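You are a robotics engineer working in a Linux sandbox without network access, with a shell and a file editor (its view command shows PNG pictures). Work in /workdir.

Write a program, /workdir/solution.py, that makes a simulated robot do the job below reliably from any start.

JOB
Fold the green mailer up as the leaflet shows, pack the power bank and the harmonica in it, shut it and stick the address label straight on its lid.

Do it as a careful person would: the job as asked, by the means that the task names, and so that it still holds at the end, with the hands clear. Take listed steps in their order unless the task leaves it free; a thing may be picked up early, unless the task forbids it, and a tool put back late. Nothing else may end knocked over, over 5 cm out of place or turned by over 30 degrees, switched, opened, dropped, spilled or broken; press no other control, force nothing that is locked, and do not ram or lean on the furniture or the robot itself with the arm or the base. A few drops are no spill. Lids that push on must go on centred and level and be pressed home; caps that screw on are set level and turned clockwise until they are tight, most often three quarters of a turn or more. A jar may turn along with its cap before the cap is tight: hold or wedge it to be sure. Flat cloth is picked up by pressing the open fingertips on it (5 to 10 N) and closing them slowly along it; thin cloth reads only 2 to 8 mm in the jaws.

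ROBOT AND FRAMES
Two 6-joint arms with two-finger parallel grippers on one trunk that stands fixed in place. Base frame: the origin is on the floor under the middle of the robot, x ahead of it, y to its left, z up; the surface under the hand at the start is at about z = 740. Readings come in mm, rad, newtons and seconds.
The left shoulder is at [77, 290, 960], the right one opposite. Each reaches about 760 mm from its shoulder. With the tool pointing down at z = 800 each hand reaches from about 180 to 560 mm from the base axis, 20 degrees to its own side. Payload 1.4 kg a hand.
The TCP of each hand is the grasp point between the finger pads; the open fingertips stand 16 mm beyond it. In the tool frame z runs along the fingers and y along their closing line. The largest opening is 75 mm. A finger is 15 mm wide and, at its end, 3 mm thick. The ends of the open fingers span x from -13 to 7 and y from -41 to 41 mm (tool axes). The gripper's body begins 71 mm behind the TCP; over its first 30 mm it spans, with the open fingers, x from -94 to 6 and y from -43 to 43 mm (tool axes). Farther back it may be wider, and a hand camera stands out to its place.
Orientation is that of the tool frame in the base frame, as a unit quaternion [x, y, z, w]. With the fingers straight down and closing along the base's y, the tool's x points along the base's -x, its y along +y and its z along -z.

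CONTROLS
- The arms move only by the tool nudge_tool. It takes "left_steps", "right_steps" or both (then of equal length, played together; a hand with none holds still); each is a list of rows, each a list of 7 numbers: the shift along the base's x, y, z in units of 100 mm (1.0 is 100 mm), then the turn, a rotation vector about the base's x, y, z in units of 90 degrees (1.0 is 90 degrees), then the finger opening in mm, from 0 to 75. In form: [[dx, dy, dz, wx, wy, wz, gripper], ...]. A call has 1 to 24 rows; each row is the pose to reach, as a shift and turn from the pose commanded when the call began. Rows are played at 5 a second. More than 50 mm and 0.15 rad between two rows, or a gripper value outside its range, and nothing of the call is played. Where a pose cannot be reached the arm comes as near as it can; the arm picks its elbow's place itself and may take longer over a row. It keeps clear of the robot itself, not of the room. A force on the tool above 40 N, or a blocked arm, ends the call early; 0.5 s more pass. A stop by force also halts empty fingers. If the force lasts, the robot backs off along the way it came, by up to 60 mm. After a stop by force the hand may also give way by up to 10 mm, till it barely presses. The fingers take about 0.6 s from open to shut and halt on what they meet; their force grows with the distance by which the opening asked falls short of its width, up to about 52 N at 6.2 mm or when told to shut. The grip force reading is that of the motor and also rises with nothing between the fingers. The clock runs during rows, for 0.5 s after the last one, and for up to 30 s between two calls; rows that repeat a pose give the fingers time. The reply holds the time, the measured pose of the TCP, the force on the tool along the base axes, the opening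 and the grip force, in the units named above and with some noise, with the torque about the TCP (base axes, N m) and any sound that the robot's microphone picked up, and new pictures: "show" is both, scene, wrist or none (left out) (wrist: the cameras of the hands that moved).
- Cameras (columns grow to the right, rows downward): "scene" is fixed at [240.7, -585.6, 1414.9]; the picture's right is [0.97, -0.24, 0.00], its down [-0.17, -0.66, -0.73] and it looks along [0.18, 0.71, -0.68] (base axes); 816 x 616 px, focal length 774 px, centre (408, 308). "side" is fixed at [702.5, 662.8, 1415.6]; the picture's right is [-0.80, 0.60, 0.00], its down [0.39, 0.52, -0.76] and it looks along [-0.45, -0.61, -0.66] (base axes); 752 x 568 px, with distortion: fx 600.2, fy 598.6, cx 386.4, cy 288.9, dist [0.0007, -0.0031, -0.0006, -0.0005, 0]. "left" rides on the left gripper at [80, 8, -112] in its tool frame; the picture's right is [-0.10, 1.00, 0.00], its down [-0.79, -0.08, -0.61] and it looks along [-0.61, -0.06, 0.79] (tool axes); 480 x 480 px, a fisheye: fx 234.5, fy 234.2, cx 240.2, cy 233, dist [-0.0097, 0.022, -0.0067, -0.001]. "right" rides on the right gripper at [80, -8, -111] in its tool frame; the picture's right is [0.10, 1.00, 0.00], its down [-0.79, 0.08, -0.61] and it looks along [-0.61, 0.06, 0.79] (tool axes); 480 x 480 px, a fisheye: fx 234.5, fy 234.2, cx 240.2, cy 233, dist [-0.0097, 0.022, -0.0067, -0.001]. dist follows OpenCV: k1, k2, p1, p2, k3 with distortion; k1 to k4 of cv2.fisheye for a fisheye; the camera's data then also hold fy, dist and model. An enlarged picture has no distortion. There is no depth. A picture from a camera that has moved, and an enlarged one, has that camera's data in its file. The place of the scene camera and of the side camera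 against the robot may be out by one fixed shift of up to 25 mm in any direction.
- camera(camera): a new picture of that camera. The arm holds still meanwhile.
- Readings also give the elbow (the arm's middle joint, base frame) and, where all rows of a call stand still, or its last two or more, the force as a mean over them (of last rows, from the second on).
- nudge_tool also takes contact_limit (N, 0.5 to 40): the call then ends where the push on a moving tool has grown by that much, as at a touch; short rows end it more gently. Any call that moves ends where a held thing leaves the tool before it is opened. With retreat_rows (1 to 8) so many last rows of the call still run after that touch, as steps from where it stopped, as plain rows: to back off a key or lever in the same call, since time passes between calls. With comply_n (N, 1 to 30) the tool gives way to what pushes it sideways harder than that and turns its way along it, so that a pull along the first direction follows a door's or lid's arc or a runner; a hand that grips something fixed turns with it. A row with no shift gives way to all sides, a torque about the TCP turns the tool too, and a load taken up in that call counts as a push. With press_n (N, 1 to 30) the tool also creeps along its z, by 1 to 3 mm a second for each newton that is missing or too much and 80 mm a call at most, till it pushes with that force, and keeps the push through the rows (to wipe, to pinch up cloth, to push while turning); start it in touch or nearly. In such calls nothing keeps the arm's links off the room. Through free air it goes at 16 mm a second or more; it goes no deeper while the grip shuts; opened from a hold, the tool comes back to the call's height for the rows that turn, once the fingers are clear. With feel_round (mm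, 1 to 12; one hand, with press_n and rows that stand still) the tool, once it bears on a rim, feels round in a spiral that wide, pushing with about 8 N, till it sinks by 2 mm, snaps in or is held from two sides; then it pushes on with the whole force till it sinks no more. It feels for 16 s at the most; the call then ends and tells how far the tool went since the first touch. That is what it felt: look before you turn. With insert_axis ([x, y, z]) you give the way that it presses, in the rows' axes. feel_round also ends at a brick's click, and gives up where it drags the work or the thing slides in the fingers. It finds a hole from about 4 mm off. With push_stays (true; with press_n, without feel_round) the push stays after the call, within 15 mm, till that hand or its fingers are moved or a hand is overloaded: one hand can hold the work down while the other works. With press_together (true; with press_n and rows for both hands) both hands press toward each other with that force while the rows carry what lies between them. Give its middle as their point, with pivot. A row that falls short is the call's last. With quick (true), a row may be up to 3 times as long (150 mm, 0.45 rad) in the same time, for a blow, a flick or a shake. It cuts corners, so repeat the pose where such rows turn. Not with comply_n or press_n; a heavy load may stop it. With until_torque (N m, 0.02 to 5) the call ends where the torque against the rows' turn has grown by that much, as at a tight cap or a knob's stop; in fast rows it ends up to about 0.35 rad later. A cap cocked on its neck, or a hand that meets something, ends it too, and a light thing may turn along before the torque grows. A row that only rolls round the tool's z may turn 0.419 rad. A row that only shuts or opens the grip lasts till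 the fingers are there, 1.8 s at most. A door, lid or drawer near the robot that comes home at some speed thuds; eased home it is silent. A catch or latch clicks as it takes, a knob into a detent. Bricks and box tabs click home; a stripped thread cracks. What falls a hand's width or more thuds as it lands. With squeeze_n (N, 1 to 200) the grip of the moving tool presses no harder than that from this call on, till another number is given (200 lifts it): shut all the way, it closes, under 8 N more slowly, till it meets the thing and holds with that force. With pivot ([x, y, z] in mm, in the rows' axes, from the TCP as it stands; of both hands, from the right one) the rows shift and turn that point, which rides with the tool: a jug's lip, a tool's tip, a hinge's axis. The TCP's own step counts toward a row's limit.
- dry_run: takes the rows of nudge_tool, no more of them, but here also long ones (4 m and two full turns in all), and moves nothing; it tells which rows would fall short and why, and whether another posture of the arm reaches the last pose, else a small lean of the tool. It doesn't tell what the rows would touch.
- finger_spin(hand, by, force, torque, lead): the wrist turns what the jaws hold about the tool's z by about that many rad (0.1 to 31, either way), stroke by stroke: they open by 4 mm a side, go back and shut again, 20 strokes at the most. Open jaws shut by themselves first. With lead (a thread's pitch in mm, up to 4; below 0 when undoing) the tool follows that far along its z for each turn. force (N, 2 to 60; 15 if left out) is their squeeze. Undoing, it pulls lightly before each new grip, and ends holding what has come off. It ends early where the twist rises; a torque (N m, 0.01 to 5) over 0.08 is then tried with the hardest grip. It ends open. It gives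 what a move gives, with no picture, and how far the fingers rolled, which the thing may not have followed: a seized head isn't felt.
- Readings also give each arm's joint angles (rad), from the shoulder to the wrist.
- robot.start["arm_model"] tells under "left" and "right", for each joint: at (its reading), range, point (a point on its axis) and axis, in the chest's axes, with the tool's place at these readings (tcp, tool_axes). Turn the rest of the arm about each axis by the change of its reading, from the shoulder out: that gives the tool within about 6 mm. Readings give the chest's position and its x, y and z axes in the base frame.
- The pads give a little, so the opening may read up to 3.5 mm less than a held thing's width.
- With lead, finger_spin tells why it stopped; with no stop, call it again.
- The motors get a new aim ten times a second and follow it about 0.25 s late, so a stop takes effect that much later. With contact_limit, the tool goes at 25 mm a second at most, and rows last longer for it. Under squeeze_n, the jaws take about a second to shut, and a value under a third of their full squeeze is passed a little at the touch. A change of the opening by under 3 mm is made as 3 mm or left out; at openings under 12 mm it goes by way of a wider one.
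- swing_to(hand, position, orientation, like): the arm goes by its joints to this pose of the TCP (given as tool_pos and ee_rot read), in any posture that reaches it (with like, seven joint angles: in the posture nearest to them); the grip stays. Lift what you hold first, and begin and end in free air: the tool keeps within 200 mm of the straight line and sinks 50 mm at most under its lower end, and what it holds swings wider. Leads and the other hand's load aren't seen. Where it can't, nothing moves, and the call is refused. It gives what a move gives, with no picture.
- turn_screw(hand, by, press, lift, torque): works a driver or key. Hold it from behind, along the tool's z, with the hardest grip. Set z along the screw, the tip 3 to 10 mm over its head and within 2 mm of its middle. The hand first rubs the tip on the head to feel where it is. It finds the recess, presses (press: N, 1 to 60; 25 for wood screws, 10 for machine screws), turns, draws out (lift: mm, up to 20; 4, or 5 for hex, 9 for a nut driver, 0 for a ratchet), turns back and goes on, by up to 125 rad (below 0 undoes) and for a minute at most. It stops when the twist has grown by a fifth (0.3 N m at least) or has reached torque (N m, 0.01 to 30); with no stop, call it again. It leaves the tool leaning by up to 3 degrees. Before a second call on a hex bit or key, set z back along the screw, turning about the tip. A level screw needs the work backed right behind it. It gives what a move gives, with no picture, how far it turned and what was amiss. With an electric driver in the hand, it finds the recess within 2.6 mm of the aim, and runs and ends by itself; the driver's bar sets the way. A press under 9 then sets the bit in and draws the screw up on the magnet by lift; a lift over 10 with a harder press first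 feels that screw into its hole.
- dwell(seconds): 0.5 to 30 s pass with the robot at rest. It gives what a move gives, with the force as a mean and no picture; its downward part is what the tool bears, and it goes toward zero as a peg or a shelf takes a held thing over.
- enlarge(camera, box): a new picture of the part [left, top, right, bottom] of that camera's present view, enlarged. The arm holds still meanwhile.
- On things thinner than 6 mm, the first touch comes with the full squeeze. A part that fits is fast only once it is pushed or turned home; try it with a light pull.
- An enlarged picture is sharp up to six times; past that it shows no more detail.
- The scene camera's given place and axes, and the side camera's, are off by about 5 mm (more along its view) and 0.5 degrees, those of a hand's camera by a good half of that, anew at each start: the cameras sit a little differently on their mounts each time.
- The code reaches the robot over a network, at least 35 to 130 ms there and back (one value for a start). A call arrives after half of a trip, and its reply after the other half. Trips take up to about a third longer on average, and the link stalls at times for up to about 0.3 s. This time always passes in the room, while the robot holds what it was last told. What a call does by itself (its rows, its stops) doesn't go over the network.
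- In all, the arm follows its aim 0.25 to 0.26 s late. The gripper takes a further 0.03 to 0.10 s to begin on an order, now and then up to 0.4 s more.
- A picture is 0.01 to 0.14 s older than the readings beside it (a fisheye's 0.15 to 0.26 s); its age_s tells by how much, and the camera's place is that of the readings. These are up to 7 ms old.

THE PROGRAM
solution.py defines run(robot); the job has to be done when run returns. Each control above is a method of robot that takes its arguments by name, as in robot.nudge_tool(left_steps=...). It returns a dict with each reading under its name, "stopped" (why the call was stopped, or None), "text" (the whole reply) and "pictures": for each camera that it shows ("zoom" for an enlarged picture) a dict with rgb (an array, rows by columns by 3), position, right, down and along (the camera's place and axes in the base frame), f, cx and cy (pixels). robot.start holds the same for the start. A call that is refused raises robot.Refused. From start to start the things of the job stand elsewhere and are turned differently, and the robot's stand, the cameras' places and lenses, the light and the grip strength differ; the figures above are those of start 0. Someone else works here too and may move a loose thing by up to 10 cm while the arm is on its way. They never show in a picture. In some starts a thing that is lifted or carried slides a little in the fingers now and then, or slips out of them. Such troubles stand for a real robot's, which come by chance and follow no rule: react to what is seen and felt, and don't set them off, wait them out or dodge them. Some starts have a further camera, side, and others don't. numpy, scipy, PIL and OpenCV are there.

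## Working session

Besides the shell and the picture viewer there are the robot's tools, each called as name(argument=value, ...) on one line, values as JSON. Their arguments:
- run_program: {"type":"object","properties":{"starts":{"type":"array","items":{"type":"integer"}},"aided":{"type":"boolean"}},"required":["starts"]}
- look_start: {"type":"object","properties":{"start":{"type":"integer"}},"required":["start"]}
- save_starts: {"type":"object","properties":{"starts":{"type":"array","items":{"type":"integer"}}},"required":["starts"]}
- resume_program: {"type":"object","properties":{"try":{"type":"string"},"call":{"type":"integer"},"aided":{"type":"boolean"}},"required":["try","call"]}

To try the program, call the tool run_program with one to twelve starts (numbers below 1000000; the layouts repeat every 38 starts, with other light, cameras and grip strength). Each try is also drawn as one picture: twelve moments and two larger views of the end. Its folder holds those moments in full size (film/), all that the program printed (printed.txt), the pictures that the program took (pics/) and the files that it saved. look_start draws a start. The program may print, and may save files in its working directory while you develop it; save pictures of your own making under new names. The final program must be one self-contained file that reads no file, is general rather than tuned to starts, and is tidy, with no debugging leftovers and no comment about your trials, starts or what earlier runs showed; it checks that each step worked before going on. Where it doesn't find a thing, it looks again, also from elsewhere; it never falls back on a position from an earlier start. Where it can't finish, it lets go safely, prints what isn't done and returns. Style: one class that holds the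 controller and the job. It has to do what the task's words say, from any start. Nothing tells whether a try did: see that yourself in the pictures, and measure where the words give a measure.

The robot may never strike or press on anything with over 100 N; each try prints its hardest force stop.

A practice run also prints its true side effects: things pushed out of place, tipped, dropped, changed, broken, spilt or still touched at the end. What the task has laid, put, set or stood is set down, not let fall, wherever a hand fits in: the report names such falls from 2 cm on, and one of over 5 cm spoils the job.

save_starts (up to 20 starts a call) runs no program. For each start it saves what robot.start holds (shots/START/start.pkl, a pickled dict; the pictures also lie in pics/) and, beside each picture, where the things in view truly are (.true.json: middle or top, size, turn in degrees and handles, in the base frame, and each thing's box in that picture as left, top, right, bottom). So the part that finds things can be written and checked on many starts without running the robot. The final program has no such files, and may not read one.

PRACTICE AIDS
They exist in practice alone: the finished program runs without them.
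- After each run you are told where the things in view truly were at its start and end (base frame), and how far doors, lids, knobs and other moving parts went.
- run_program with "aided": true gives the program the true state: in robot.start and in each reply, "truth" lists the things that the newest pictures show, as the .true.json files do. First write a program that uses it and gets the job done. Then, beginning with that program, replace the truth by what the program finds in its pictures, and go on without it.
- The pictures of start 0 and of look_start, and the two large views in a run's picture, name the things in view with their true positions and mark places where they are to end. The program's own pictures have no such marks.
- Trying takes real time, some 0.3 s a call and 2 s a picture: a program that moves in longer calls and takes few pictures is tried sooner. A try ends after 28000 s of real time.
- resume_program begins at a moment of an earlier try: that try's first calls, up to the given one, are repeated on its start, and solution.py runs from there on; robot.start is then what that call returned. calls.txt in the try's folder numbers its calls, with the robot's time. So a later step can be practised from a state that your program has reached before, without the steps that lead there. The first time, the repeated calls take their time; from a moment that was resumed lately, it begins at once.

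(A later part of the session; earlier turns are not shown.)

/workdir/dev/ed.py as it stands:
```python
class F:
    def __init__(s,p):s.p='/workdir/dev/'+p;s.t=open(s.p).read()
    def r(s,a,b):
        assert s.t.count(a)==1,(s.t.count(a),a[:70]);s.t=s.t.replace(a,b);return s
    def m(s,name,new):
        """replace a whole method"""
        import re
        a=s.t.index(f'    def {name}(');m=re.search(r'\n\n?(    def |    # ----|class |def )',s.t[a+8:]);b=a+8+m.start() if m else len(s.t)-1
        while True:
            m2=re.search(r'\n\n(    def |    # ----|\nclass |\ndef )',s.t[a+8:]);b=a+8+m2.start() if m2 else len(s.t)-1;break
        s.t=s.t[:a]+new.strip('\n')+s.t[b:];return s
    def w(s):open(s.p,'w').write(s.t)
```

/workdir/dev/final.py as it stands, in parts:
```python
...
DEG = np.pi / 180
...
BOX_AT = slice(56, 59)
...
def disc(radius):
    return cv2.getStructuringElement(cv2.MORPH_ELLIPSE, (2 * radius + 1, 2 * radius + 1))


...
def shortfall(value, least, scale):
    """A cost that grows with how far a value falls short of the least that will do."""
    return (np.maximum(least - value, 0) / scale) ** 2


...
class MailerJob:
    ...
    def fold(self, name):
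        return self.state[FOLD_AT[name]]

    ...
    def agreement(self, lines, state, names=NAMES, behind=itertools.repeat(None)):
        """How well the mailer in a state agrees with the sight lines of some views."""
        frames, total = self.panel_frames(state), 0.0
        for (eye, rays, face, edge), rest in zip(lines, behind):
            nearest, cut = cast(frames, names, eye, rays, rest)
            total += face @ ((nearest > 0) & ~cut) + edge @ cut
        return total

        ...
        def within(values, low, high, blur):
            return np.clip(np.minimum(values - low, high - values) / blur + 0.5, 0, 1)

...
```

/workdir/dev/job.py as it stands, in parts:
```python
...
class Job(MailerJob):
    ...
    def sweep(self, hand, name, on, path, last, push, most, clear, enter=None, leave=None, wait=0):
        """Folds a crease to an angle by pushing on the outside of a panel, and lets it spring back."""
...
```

```bash
cd /workdir/dev; sed -n 1,60p job.py; sed -n 150,420p job.py
```

```text
from core import *
import contextlib

WIDTH = {"power bank": 46, "harmonica": 28}
# Where each thing is laid in the mailer (x, y, heading), and how far the hand leans for it.
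PACKING = {"power bank": (-45, 3, -90, 27), "harmonica": (36, 0, -135, 32)}
# Where a fingertip pins the mailer down, as for the right hand: the point and the hand's attitude.
PINS = {"middle": ((15, 2), (-15, 16, -12)), "base": ((45, 32), (-25, 28, -10)), "flap": ((195, 0), (-90, 20, -10))}
# Where a hand waits and looks at the mailer, and where it takes a second look.
READY, NEARER = ((235, -40, 140), -80, 15, -15), ((145, -70, 185), -80, 10, -15)
# The point about which the flat blank turns in the least room.
PIVOT = np.array([0.0, 46.0])
# The room that a stage needs if the right hand does it: left, right, near, far, lowest height, in the mailer's frame.
ROOM = {
    "back": [(-226, 226, -60, 60, 0), (-156, 156, -118, 210, 0), (-90, 90, 210, 286, 0), (156, 275, 95, 225, 0),
             (150, 290, 225, 270, 20), (230, 320, -10, 270, 42), (320, 355, 110, 180, 72)],
    "walls": [(-226, 226, -60, 60, 0), (-160, 160, -118, 170, 0), (-226, 226, 60, 130, 14), (-285, 285, -110, 185, 32),
              (150, 265, 185, 250, 80), (-142, 142, 170, 240, 100)],
    "side": [(-226, 226, -60, 60, 0), (226, 272, -40, 10, 0), (272, 355, -40, 68, 22), (275, 345, -140, -105, 70),
             (-142, 142, 60, 200, 120)],
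    "lid": [(-105, 105, -60, 60, 0), (-280, 280, -75, 70, 62), (-142, 142, 60, 200, 120)],
}


def rest_after(most):
    """The angle to which a crease springs back from the furthest that it has been folded."""
    return max(0.0, 0.6 * (most - 13))


def wrapped(angle):
    return (angle + 180) % 360 - 180


def between(angle, table):
    """Interpolates the rows (angle, values...) of a table."""
    table = np.array(table, float)
    return np.array([np.interp(angle, table[:, 0], column) for column in table[:, 1:].T])


class Job(MailerJob):

    # ---- touching the mailer

    def at(self, hand, point, heading, lean_x=0.0, lean_y=0.0):
        """A fingertip pose given in the mailer's frame as for the right hand, and mirrored for the left."""
        side = SIDE[hand]
        return self.box() @ hold_at(np.multiply(point, [side, 1, 1]), heading if side > 0 else -180 - heading,
                                    side * lean_x, lean_y)

    def toward(self, hand, vector):
        return self.box()[:3, :3] @ np.multiply(vector, [SIDE[hand], 1, 1])

    def local(self, hand, point=None):
        point = self.tip(hand)[:3, 3] if point is None else point
        return apply(inverse(self.box()), point) * [SIDE[hand], 1, 1]

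    def folded(self, angles):
        state = self.state.copy()
        for name, angle in angles.items():
            state[FOLD_AT[name]] = angle
        shares = np.clip(np.linspace(0.8, -0.3, len(values)), 0, 1)
        self.play({hand: [(pose, opening, (way * push + side) * share)
                          for (pose, opening, way, side), share in zip(map(row, values), shares)]}, False, rest=0)

    def sweep(self, hand, name, on, path, last, push, most, clear, enter=None, leave=None, wait=0):
        """Folds a crease to an angle by pushing on the outside of a panel, and lets it spring back."""
        _, point, axis, _, _ = PANELS[name]

        def row(angle, beside=None, back=0.0):
            frames = self.folded({name: angle})
            x, y, off, *attitude = between(angle, path)
            place = apply(frames[on], [(beside or x) * SIDE[hand], y, -off])
            way = np.cross(frames[name][:3, :3] @ axis, place - apply(frames[name], point))
            pose = self.at(hand, self.local(hand, place), *attitude) @ frame([0, 0, -back])
            pose[2, 3] = max(pose[2, 3], TABLE + 5)
            return pose, 0, unit(way), 0

        first = self.fold(name) - clear
        self.move(hand, frame(UP * 70) @ row(first, enter, 10)[0], opening=0)
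        self.move(hand, row(first, enter)[0], row(first)[0], step=10, free=False, rest=0)
        push, _ = self.drive(hand, row, np.linspace(first, last, int((last - first) / 4))[1:], push, most)
        if wait:
            self.call("dwell", seconds=wait)
        self.trace("swept", hand)
        self.creased(name, last - 3)
        first = self.fold(name) - clear
        self.release(hand, row, np.linspace(last, first, 12), push)
        self.move(hand, row(first, leave)[0], row(first, leave, 60)[0], step=15, free=False)

    # ---- finding things

    def above(self, hand, x, y, z, heading, lean_x=0.0, lean_y=0.0):
        """A fingertip pose given in the base frame as for the left hand, and mirrored for the right."""
        side = -SIDE[hand]
        return hold_at((x, side * y, z), side * heading, lean_x, side * lean_y)

    def park(self, hand):
        self.move(hand, self.above(hand, 290, 340, 950, 180), step=40, rest=3)

    def upright(self, hand, point, outward=0.0):
        """The pose in which a hand most easily points down at a place."""
        out = np.subtract(point[:2], self.model[hand]["point"][0, :2])
        lean = -unit(out) * np.interp(np.linalg.norm(out), [340, 620], [0, 30])
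        lean += [np.interp(point[0], [235, 330], [24, 0]), -SIDE[hand] * outward]
        return hold_at(point, 180 + 0.5 * np.arctan2(out[1], out[0]) / DEG, *lean)

    def loosen(self, shift, angle, folds=()):
        """Lets the estimate allow for the mailer's having moved, and for its folds' having changed."""
        self.spread[BOX_AT, BOX_AT] += np.diag([shift, shift, angle]) ** 2
        for name, change in dict(folds).items():
            self.spread[FOLD_AT[name], FOLD_AT[name]] += change ** 2

    def find_blank(self, view):
        """Seeks the flat blank anywhere in a picture and fits the estimate to it."""
        share, place = self.match_blank(view)
        if share < 0.45:
            return False
        place[2] = self.state[58] + wrapped(place[2] - self.state[58])
        if not self.views or np.linalg.norm((place - self.state[BOX_AT]) * [1, 1, 4]) > (45 if len(self.views) > 4 else 110):
            self.state[BOX_AT] = place
            self.loosen(30, 8)
        guess = self.state.copy()
        guess[BOX_AT] = place
        found = self.absorb(view, (14, 10, 7, 5, 3, 2.5, 2.5), guess) > 40
        if found:
            self.views.append(view)
        return found

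    def survey(self):
        """Looks over the table with both hands."""
        for hand in HANDS:
            self.swing(hand, self.above(hand, 290, 340, 950, 180))
        views = []
        for hand in HANDS:
            for pose in ((340, 90, 930, 175, 0, 0), (380, 50, 890, 95, -25, 12), (390, 330, 900, 255, -25, -8), (300, 450, 910, 190, -5, -14)):
                self.move(hand, self.above(hand, *pose), opening=75, step=35, rest=2)
                views.append(self.look(hand))
                self.find_blank(views[-1])
            self.park(hand)
        if len({view["hand"] for view in self.views}) < 2:
            raise Unfinished("the flat mailer is not in sight")
        self.chart(views)

    def calibrate(self):
        """Looks at the flat blank from close by and in many postures, to learn the arms' errors."""
        for hand in HANDS:
            for point, *attitude in (((-40, 10, 130), -80, 0, 0), ((40, 70, 60), -20, 10, -20), ((-20, 10, 55), -110, 25, -10),
                                     ((70, -30, 60), 0, 0, 5), ((20, 120, 60), -60, 10, -30), ((120, 70, 90), -90, 50, 0), READY):
                with contextlib.suppress(Unfinished):
                    self.move(hand, self.at(hand, point, *attitude), opening=0, step=35, rest=3)
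                    view = self.look(hand)
                    if self.absorb(view, (10, 6, 3, 2.5)) < 25:
                        self.find_blank(view)

    def chart(self, views):
        """Finds the table's top, the leaflet, the label on its feeder and the things to pack."""
        self.table_colour = {hand: self.learn_table([view for view in self.views if view["hand"] == hand]) for hand in HANDS}
        table, white = (self.evidence(views, kind, TABLE) for kind in ("table", "white"))
        blank = distance_from(drawn([laid(outline, self.state[BOX_AT]) for outline in BLANK]))
        top = drawn([best_rectangle(np.where(blank < 8, 0, table), laid(PIVOT, self.state[BOX_AT]))])
        self.table = distance_from(1 - top) - distance_from(top)
        layers = [(table, [rectangle(-215, 215, -24, -4)], []), ((white - table) / 2, [rectangle(-210, 210, 4, 36)], []),
                  (table, [rectangle(x, x + 24, -12, 8) for x in (-249, 225)], [])]
        score, leaflet = best_place(layers, range(-180, 1, 2), (self.table > 40) & (blank > 10))
        self.trace("leaflet", None, score, leaflet)
        self.behind = np.zeros_like(top)
        if score > 0.3:
            self.behind = drawn([laid(rectangle(-222, 222, 0, 400), leaflet)])
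            leaning = placed(leaflet) @ frame(axes=turn(np.array([62 * DEG, 0, 0]))) @ frame([0, 140, -40])
            self.obstacles["leaflet"] = (leaning, np.array([224, 180, 44.0]))
        for name in ("label", *ITEMS):
            if not self.spot(name, views):
                self.search(name)

    def footprint(self, name, margin=0.0):
        outline = rectangle(-60 - margin, 60 + margin, -20 - margin, 100 + margin) if name == "label" else self.outline(name, margin + 3)
        return laid(outline, self.places[name])

    def spot(self, name, views, least=0.4, within=450):
        """Seeks a thing near where some pictures were taken, and tells whether it is found."""
        taken = self.behind | drawn([self.footprint(other, 10 if other in ITEMS else 70) for other in self.places if other != name])
        near = np.any([np.linalg.norm(GRID - self.camera_pose(view, self.state)[:2, 3], axis=2) < within for view in views], 0)
        score, place = self.match_thing(name, views, (self.table > 10) & (taken == 0) & near)
        self.trace(name, None, score, place)
        if score > least:
            self.places[name] = place
            if name == "label":
                self.obstacles["feeder"] = (placed(place) @ frame([0, 29, 30]), np.array([68, 78, 53.0]))
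        return score > least

    def search(self, name):
        """Looks for a thing from one place after another, and in the end takes the best that all pictures show."""
        views = []
        for hand in HANDS[::-1] if name == "label" else HANDS:
            aside = max(270 - SIDE[hand] * self.state[57], 240)
            poses = [self.upright(hand, self.above(hand, x, aside + y, 930, 0)[:3, 3])
                     for x, y in ((340, 0), (470, 30), (490, 130), (400, 190), (280, 170), (200, 280))]
            for pose in [self.at(hand, *READY)] * self.boxed + poses:
                if self.ease_of(hand, pose, 75) > 0:
                    self.move(hand, pose, opening=75, rest=2)
                    views.append(self.look(hand))
                    if self.spot(name, views[-1:]):
                        return
            self.park(hand)
        if not self.spot(name, views, 0.24):
            raise Unfinished(f"the {name} is not in sight")

    def sight(self, hand, name):
        """Measures a thing's place from where the hand is, and tells how far off it was (None: it isn't there)."""
        view, before = self.look(hand), self.places[name]
        found = self.fit_thing(name, view, before)
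        if not found and self.spot(name, [view], 0.28, 300):
            rough, self.places[name] = self.places[name], before
            moved = name in ITEMS and np.linalg.norm((rough - before)[:2]) > 30
            found = self.fit_thing(name, view, rough) or moved and (rough, 0.0)
        if not found:
            return None
        self.places[name], self.rise = found
        return np.linalg.norm([*(found[0] - before)[:2], wrapped(2 * (found[0][2] - before[2])) / 2])

    # ---- making room

    def ease_of(self, hand, pose, opening):
        """How much room the arm has in a pose, to its joints' ends (degrees) and to the things around."""
        q, miss = self.motors_for(hand, pose, self.joints[hand])
        limits, balls = self.model[hand]["range"], self.arm_balls(hand, q, opening)
        gap = min(block_gaps(block, balls)[0].min() for block in self.blocks(hand))
        return min((q - limits[:, 0]).min() / DEG - 1, (limits[:, 1] - q).min() / DEG - 1, q[2] / DEG - 50, gap) - max(miss - 1, 0)

    def site(self, stage, hand, x, before):
        """The mailer's best place for a stage that a hand does, its cost, and the cells that the stage takes up."""
        zones = [(rectangle(*zone[:4]) * [SIDE[hand], 1], zone[4]) for zone in ROOM[stage]]
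        points = np.array([(*(a + s * (b - a)), z) for outline, z in zones for a, b in zip(outline, np.roll(outline, 1, 0))
                           for s in np.arange(0, 1, 40 / max(np.linalg.norm(b - a), 40))])
        places = np.stack(np.meshgrid(x + np.arange(-40, 81, 10), np.arange(-220, 181, 10), np.arange(-102, -77, 3)), -1).reshape(-1, 3)
        flat = laid(points[:, :2], places)
        balls = np.c_[flat.reshape(-1, 2), np.tile(points[:, 2] + TABLE, len(places)), np.zeros(flat[..., 0].size)]
        cost = shortfall(places[:, 0], x, 16) + ((places[:, 0] - x) / 50) ** 2 + (places[:, 1] / 110) ** 2 + (places[:, 1] / 165) ** 8
        cost += ((places[:, 2] + 90) / 7) ** 2 + (((places - before)[:, :2] / 160) ** 2).sum(1)
        for block in self.obstacles.values():
            cost += shortfall(block_gaps(block, balls)[0].reshape(len(places), -1).min(1), 10, 6)
        cost += shortfall(on_map(self.table, laid(rectangle(-215, 215, -60, 60), places)).min(1), 10, 8)
        best = cost.argmin()
        return places[best].astype(float), cost[best], drawn([laid(outline, places[best]) for outline, z in zones if z < 30])

    def plan(self):
        """Chooses where each stage is done, and the hand that starts the back wall."""
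        before, _, self.needed = self.site("walls", "right", 400, [400, 0, 0])
        choices = {hand: self.site("back", hand, 345, before) for hand in HANDS}
        self.first = min(HANDS, key=lambda hand: choices[hand][1] + 2 * (hand == "right"))
        self.sites = {"walls": before, "back": choices[self.first][0]}
        self.needed |= choices[self.first][2]
        for hand in HANDS:
            before, _, taken = self.site("side", hand, 395, before)
            self.sites[hand], self.needed = before, self.needed | taken
        self.sites["lid"] = self.site("lid", "right", 390, before)[0]
        self.trace("plan", None, self.first, *self.sites.values())

    def route(self, goal):
        """Places, in small steps, by which the flat blank gets to a goal without touching anything."""
        def path(shift, spin, wait, shares):
            centres = ends[0] + np.outer(shares, ends[1] - ends[0]) + np.outer(np.minimum(4 * np.minimum(shares, 1 - shares), 1), shift)
            yaws = here[2] + spin * np.clip((shares - wait) / (1 - 2 * wait), 0, 1)
            return np.c_[laid(-PIVOT, np.c_[centres, yaws]), yaws]

        def cost(choice):
            places = path(*choice, np.linspace(0, 1, 25)[1:])
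            points, centres = laid(rim, places), laid(PIVOT, places)
            return (shortfall(on_map(room, points).min(1), 22, 6) + 0.3 * (on_map(items, points).min(1) < 15)
                    + shortfall(on_map(self.table, points).min(1), 0, 50) + shortfall(points[..., 0].min(1), 110, 15)
                    + shortfall(centres[:, 0], 340, 40) + shortfall(-centres[:, 0], -480, 40) + (centres[:, 1] / 300) ** 2
                    ).mean() + np.linalg.norm(choice[0]) / 200 + abs(choice[1]) / 90 + choice[2] / 5

        here = self.state[BOX_AT]
        ends, spin = laid(PIVOT, [here, goal]), wrapped(goal[2] - here[2])
        rim = np.array([a + s * (b - a) for outline in BLANK for a, b in zip(outline, np.roll(outline, 1, 0)) for s in (0, 0.5)])
        blocked = self.behind | drawn([self.footprint("label")])
        room = distance_from(blocked) - distance_from(1 - blocked)
        items = distance_from(drawn(map(self.footprint, ITEMS)))
        size = min((np.linalg.norm(ends[1] - ends[0]) + 4 * abs(spin)) / 250, 1) ** 2
        best = min((((x * size, y * size), angle, wait) for x in range(-120, 121, 30) for y in range(-180, 181, 30)
                    for angle in (spin, spin - 360 * np.sign(spin)) for wait in (0, 0.25)), key=cost)
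        length = np.linalg.norm(ends[1] - ends[0]) + 4 * np.linalg.norm(best[0]) + 3 * abs(best[1]) / (1 - 2 * best[2])
        self.trace("route", None, best[0], best[1], best[2], cost(best))
        return path(*best, np.linspace(0, 1, int(length / 9) + 3))

    def touch_points(self, path, points):
        """Two of some points on the mailer by which the hands can lead it along a path, and how awkward they are."""
        world = laid(points, path[np.linspace(0, len(path) - 1, 6).astype(int)])
        room = distance_from(self.behind) + 35, distance_from(drawn([self.footprint("label")]))
        cost = (shortfall(world[..., 0], 260, 15) + shortfall(on_map(self.table, world), 20, 5)
                + shortfall(on_map(np.minimum(*room), world), 85, 12))
        reaches = (np.linalg.norm(world - self.model[hand]["point"][0, :2], axis=-1) for hand in HANDS)
        left, right = ((cost + shortfall(-reach, -500, 25)).max(0) for reach in reaches)
        cost = left[:, None] + right + shortfall((world[:, :, None, 1] - world[:, None, :, 1]).min(0), 170, 12)
        cost += shortfall(np.linalg.norm(points[:, None] - points, axis=-1), 290, 130) + (((points[:, None] + points) / 300) ** 2).sum(-1) / 2
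        return dict(zip(HANDS, points[list(np.unravel_index(cost.argmin(), cost.shape))])), cost.min()

    def slide(self, path, points, height=CARD, force=7.0, outward=0.0):
        """Slides the mailer along a path under one fingertip of each hand."""
        places = {hand: np.c_[laid(points[hand], path), np.full(len(path), TABLE + height)] for hand in HANDS}
        poses, pulls = {hand: [self.upright(hand, place, outward) for place in places[hand]] for hand in HANDS}, {}
        for hand in HANDS:
            self.move(hand, frame(UP * 120) @ poses[hand][0], frame(UP * 30) @ poses[hand][0], opening=0, step=35)
        for hand in HANDS:
            self.press(hand, poses[hand][0], force)
            poses[hand] = frame((self.tip(hand)[:3, 3] - places[hand][0]) * [1, 1, 0]) @ poses[hand]
            pulls[hand] = 0.33 * force * unit(np.gradient(places[hand], axis=0))
        for _ in range(5):
            self.play({hand: [(pose, 0, pull - force * UP) for pose, pull in zip(poses[hand], pulls[hand])] for hand in HANDS}, False)
            misses = {hand: (poses[hand][-1] - self.tip(hand))[:3, 3] * [1, 1, 0] for hand in HANDS}
            self.trace("slid", "left", *misses.values())
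            if np.linalg.norm(list(misses.values()), axis=1).max() < 3:
                break
            for hand in HANDS:
                poses[hand] = poses[hand][-1:]
                pulls[hand] = [np.clip(pulls[hand][-1] + 0.15 * misses[hand], -0.6 * force, 0.6 * force)]
        self.play({hand: [(self.tip(hand), 0, -force * share * UP) for share in (1, 0.5, 0)]
                   + [(frame(UP * z) @ self.tip(hand), 0, None) for z in (5, 15)] for hand in HANDS}, False)
        self.load = dict.fromkeys(HANDS, 0.0)
        self.state[BOX_AT] = path[-1]
        self.loosen(12, 5)

    def bring(self):
        """Makes room, and brings the flat blank to where the folding starts."""
        goal = self.sites["back"]
        points = np.stack(np.meshgrid(np.arange(-210, 211, 15), np.arange(-105, 271, 15)), -1).reshape(-1, 2)
        points = points[np.all([np.any([inside(outline, points + step) for outline in BLANK], 0)
                                for step in rectangle(-12, 12, -12, 12)], 0) & (abs(abs(points[:, 0]) - 97) > 12)]
        for slack in (12, 12, 12, 14, 16, 18, 20, 23, 26, 30):
            path = self.route(goal)
```

```bash
cd /workdir/dev; export OMP_NUM_THREADS=1 OPENBLAS_NUM_THREADS=1; python - <<'E'
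from ed import F
c=F('core.py')
c.r('''        return camera[:3, 3], np.float32(rays), weight * face[chosen], weight * (3 * edge + 0.3 * np.maximum(face, 0))[chosen]
''','''        edge = 3 * edge + 0.3 * np.maximum(face, 0)
        return camera[:3, 3], np.float32(rays), weight * face[chosen], weight * edge[chosen]
''')
c.r('''            return self.agreement(lines, state) - (20 if held else 3) * np.linalg.norm((state - expected)[BOX_AT] * [1, 1, 2])
''','''            moved = np.linalg.norm((state - expected)[BOX_AT] * [1, 1, 2])
            return self.agreement(lines, state) - (20 if held else 3) * moved
''')
c.r('''        return {"table": lambda: within(pale, -1.5, 0.5, 0.2) * within(tint, -0.12, 0.1, 0.03) * within(light, 0.4, 9, 0.15),
                "edge": lambda: cv2.dilate(within(np.hypot(*np.gradient(np.log(light + 0.1))), 0.075, 9, 0.06), disc(3)),
                "steel": lambda: np.maximum(within(pale, 0.55, 2.4, 0.25), within(light, -9, 0.45, 0.15) * (pale < 2.4)) * plain,
                "blue": lambda: within(pale, 2.2, 99, 0.7) * plain * within(light, 0.35, 9, 0.1),
                "white": lambda: within(pale, 0.55, 2.3, 0.25) * within(light, 0.55, 9, 0.5) * plain,
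                "dark": lambda: within(light, -9, 0.58, 0.15) * plain}[kind]()
''','''        if kind == "table":
            return within(pale, -1.5, 0.5, 0.2) * within(tint, -0.12, 0.1, 0.03) * within(light, 0.4, 9, 0.15)
        if kind == "edge":
            return cv2.dilate(within(np.hypot(*np.gradient(np.log(light + 0.1))), 0.075, 9, 0.06), disc(3))
        if kind == "steel":
            return np.maximum(within(pale, 0.55, 2.4, 0.25), within(light, -9, 0.45, 0.15) * (pale < 2.4)) * plain
        if kind == "blue":
            return within(pale, 2.2, 99, 0.7) * plain * within(light, 0.35, 9, 0.1)
        if kind == "white":
            return within(pale, 0.55, 2.3, 0.25) * within(light, 0.55, 9, 0.5) * plain
        return within(light, -9, 0.58, 0.15) * plain
''')
c.w()
j=F('job.py')
j.r('''        if not self.views or np.linalg.norm((place - self.state[BOX_AT]) * [1, 1, 4]) > (45 if len(self.views) > 4 else 110):
''','''        jump = np.linalg.norm((place - self.state[BOX_AT]) * [1, 1, 4])
        if not self.views or jump > (45 if len(self.views) > 4 else 110):
''')
j.r('''            centres = ends[0] + np.outer(shares, ends[1] - ends[0]) + np.outer(np.minimum(4 * np.minimum(shares, 1 - shares), 1), shift)
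''','''            detour = np.outer(np.minimum(4 * np.minimum(shares, 1 - shares), 1), shift)
            centres = ends[0] + np.outer(shares, ends[1] - ends[0]) + detour
''')
j.r('''        cost += shortfall(np.linalg.norm(points[:, None] - points, axis=-1), 290, 130) + (((points[:, None] + points) / 300) ** 2).sum(-1) / 2
''','''        cost += shortfall(np.linalg.norm(points[:, None] - points, axis=-1), 290, 130)
        cost += (((points[:, None] + points) / 300) ** 2).sum(-1) / 2
''')
j.r('''        self.sweep(hand, name, name, paths[wall], 165, 0.5, 2.5, 15, 175 if wall == "back" and self.fold(name) < 25 else None)
''','''        enter = 175 if wall == "back" and self.fold(name) < 25 else None
        self.sweep(hand, name, name, paths[wall], 165, 0.5, 2.5, 15, enter)
''')
j.r('''        return min((q - limits[:, 0]).min() / DEG - 1, (limits[:, 1] - q).min() / DEG - 1, q[2] / DEG - 50, gap) - max(miss - 1, 0)
''','''        to_end = np.minimum(q - limits[:, 0], limits[:, 1] - q).min() / DEG - 1
        return min(to_end, q[2] / DEG - 50, gap) - max(miss - 1, 0)
''')
j.w()
E
grep -o '"\(table\|edge\|steel\|blue\|white\|dark\)"' core.py job.py | sort | uniq -c; python build.py; time python m2.py 4 2>&1 | tail -8; cp final.py ../solution.py; cp final.py final_075.py
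```

```text
      2 core.py:"blue"
      1 core.py:"dark"
      2 core.py:"edge"
      2 core.py:"steel"
      1 core.py:"table"
      2 core.py:"white"
      1 job.py:"table"
      2 job.py:"white"
undefined set() False lines 2208 longest 120 over120 0
  fold_tuck:879 r:tuck -4 ([-8,-6,-36],[55,96,155])
  fold_tuck:879 r:right wing -9 ([-4,12,-95],[55,107,144])
  fold_tuck:879 r:lid -12 ([-6,-12,-62],[55,120,129])
  shut:972 r:tuck -4 ([2,-4,-28],[5,45,78])
  shut:989 r:tuck -10 ([-4,-10,-54],[12,-56,72])
  shut:995 r:lid -8 ([-2,-8,-45],[5,39,71])
  take_label:1046 reach -5 ('r',[443,86,190])
The mailer is folded, packed, shut and labelled.
real	0m39.549s
user	0m39.076s
sys	0m0.364s
```

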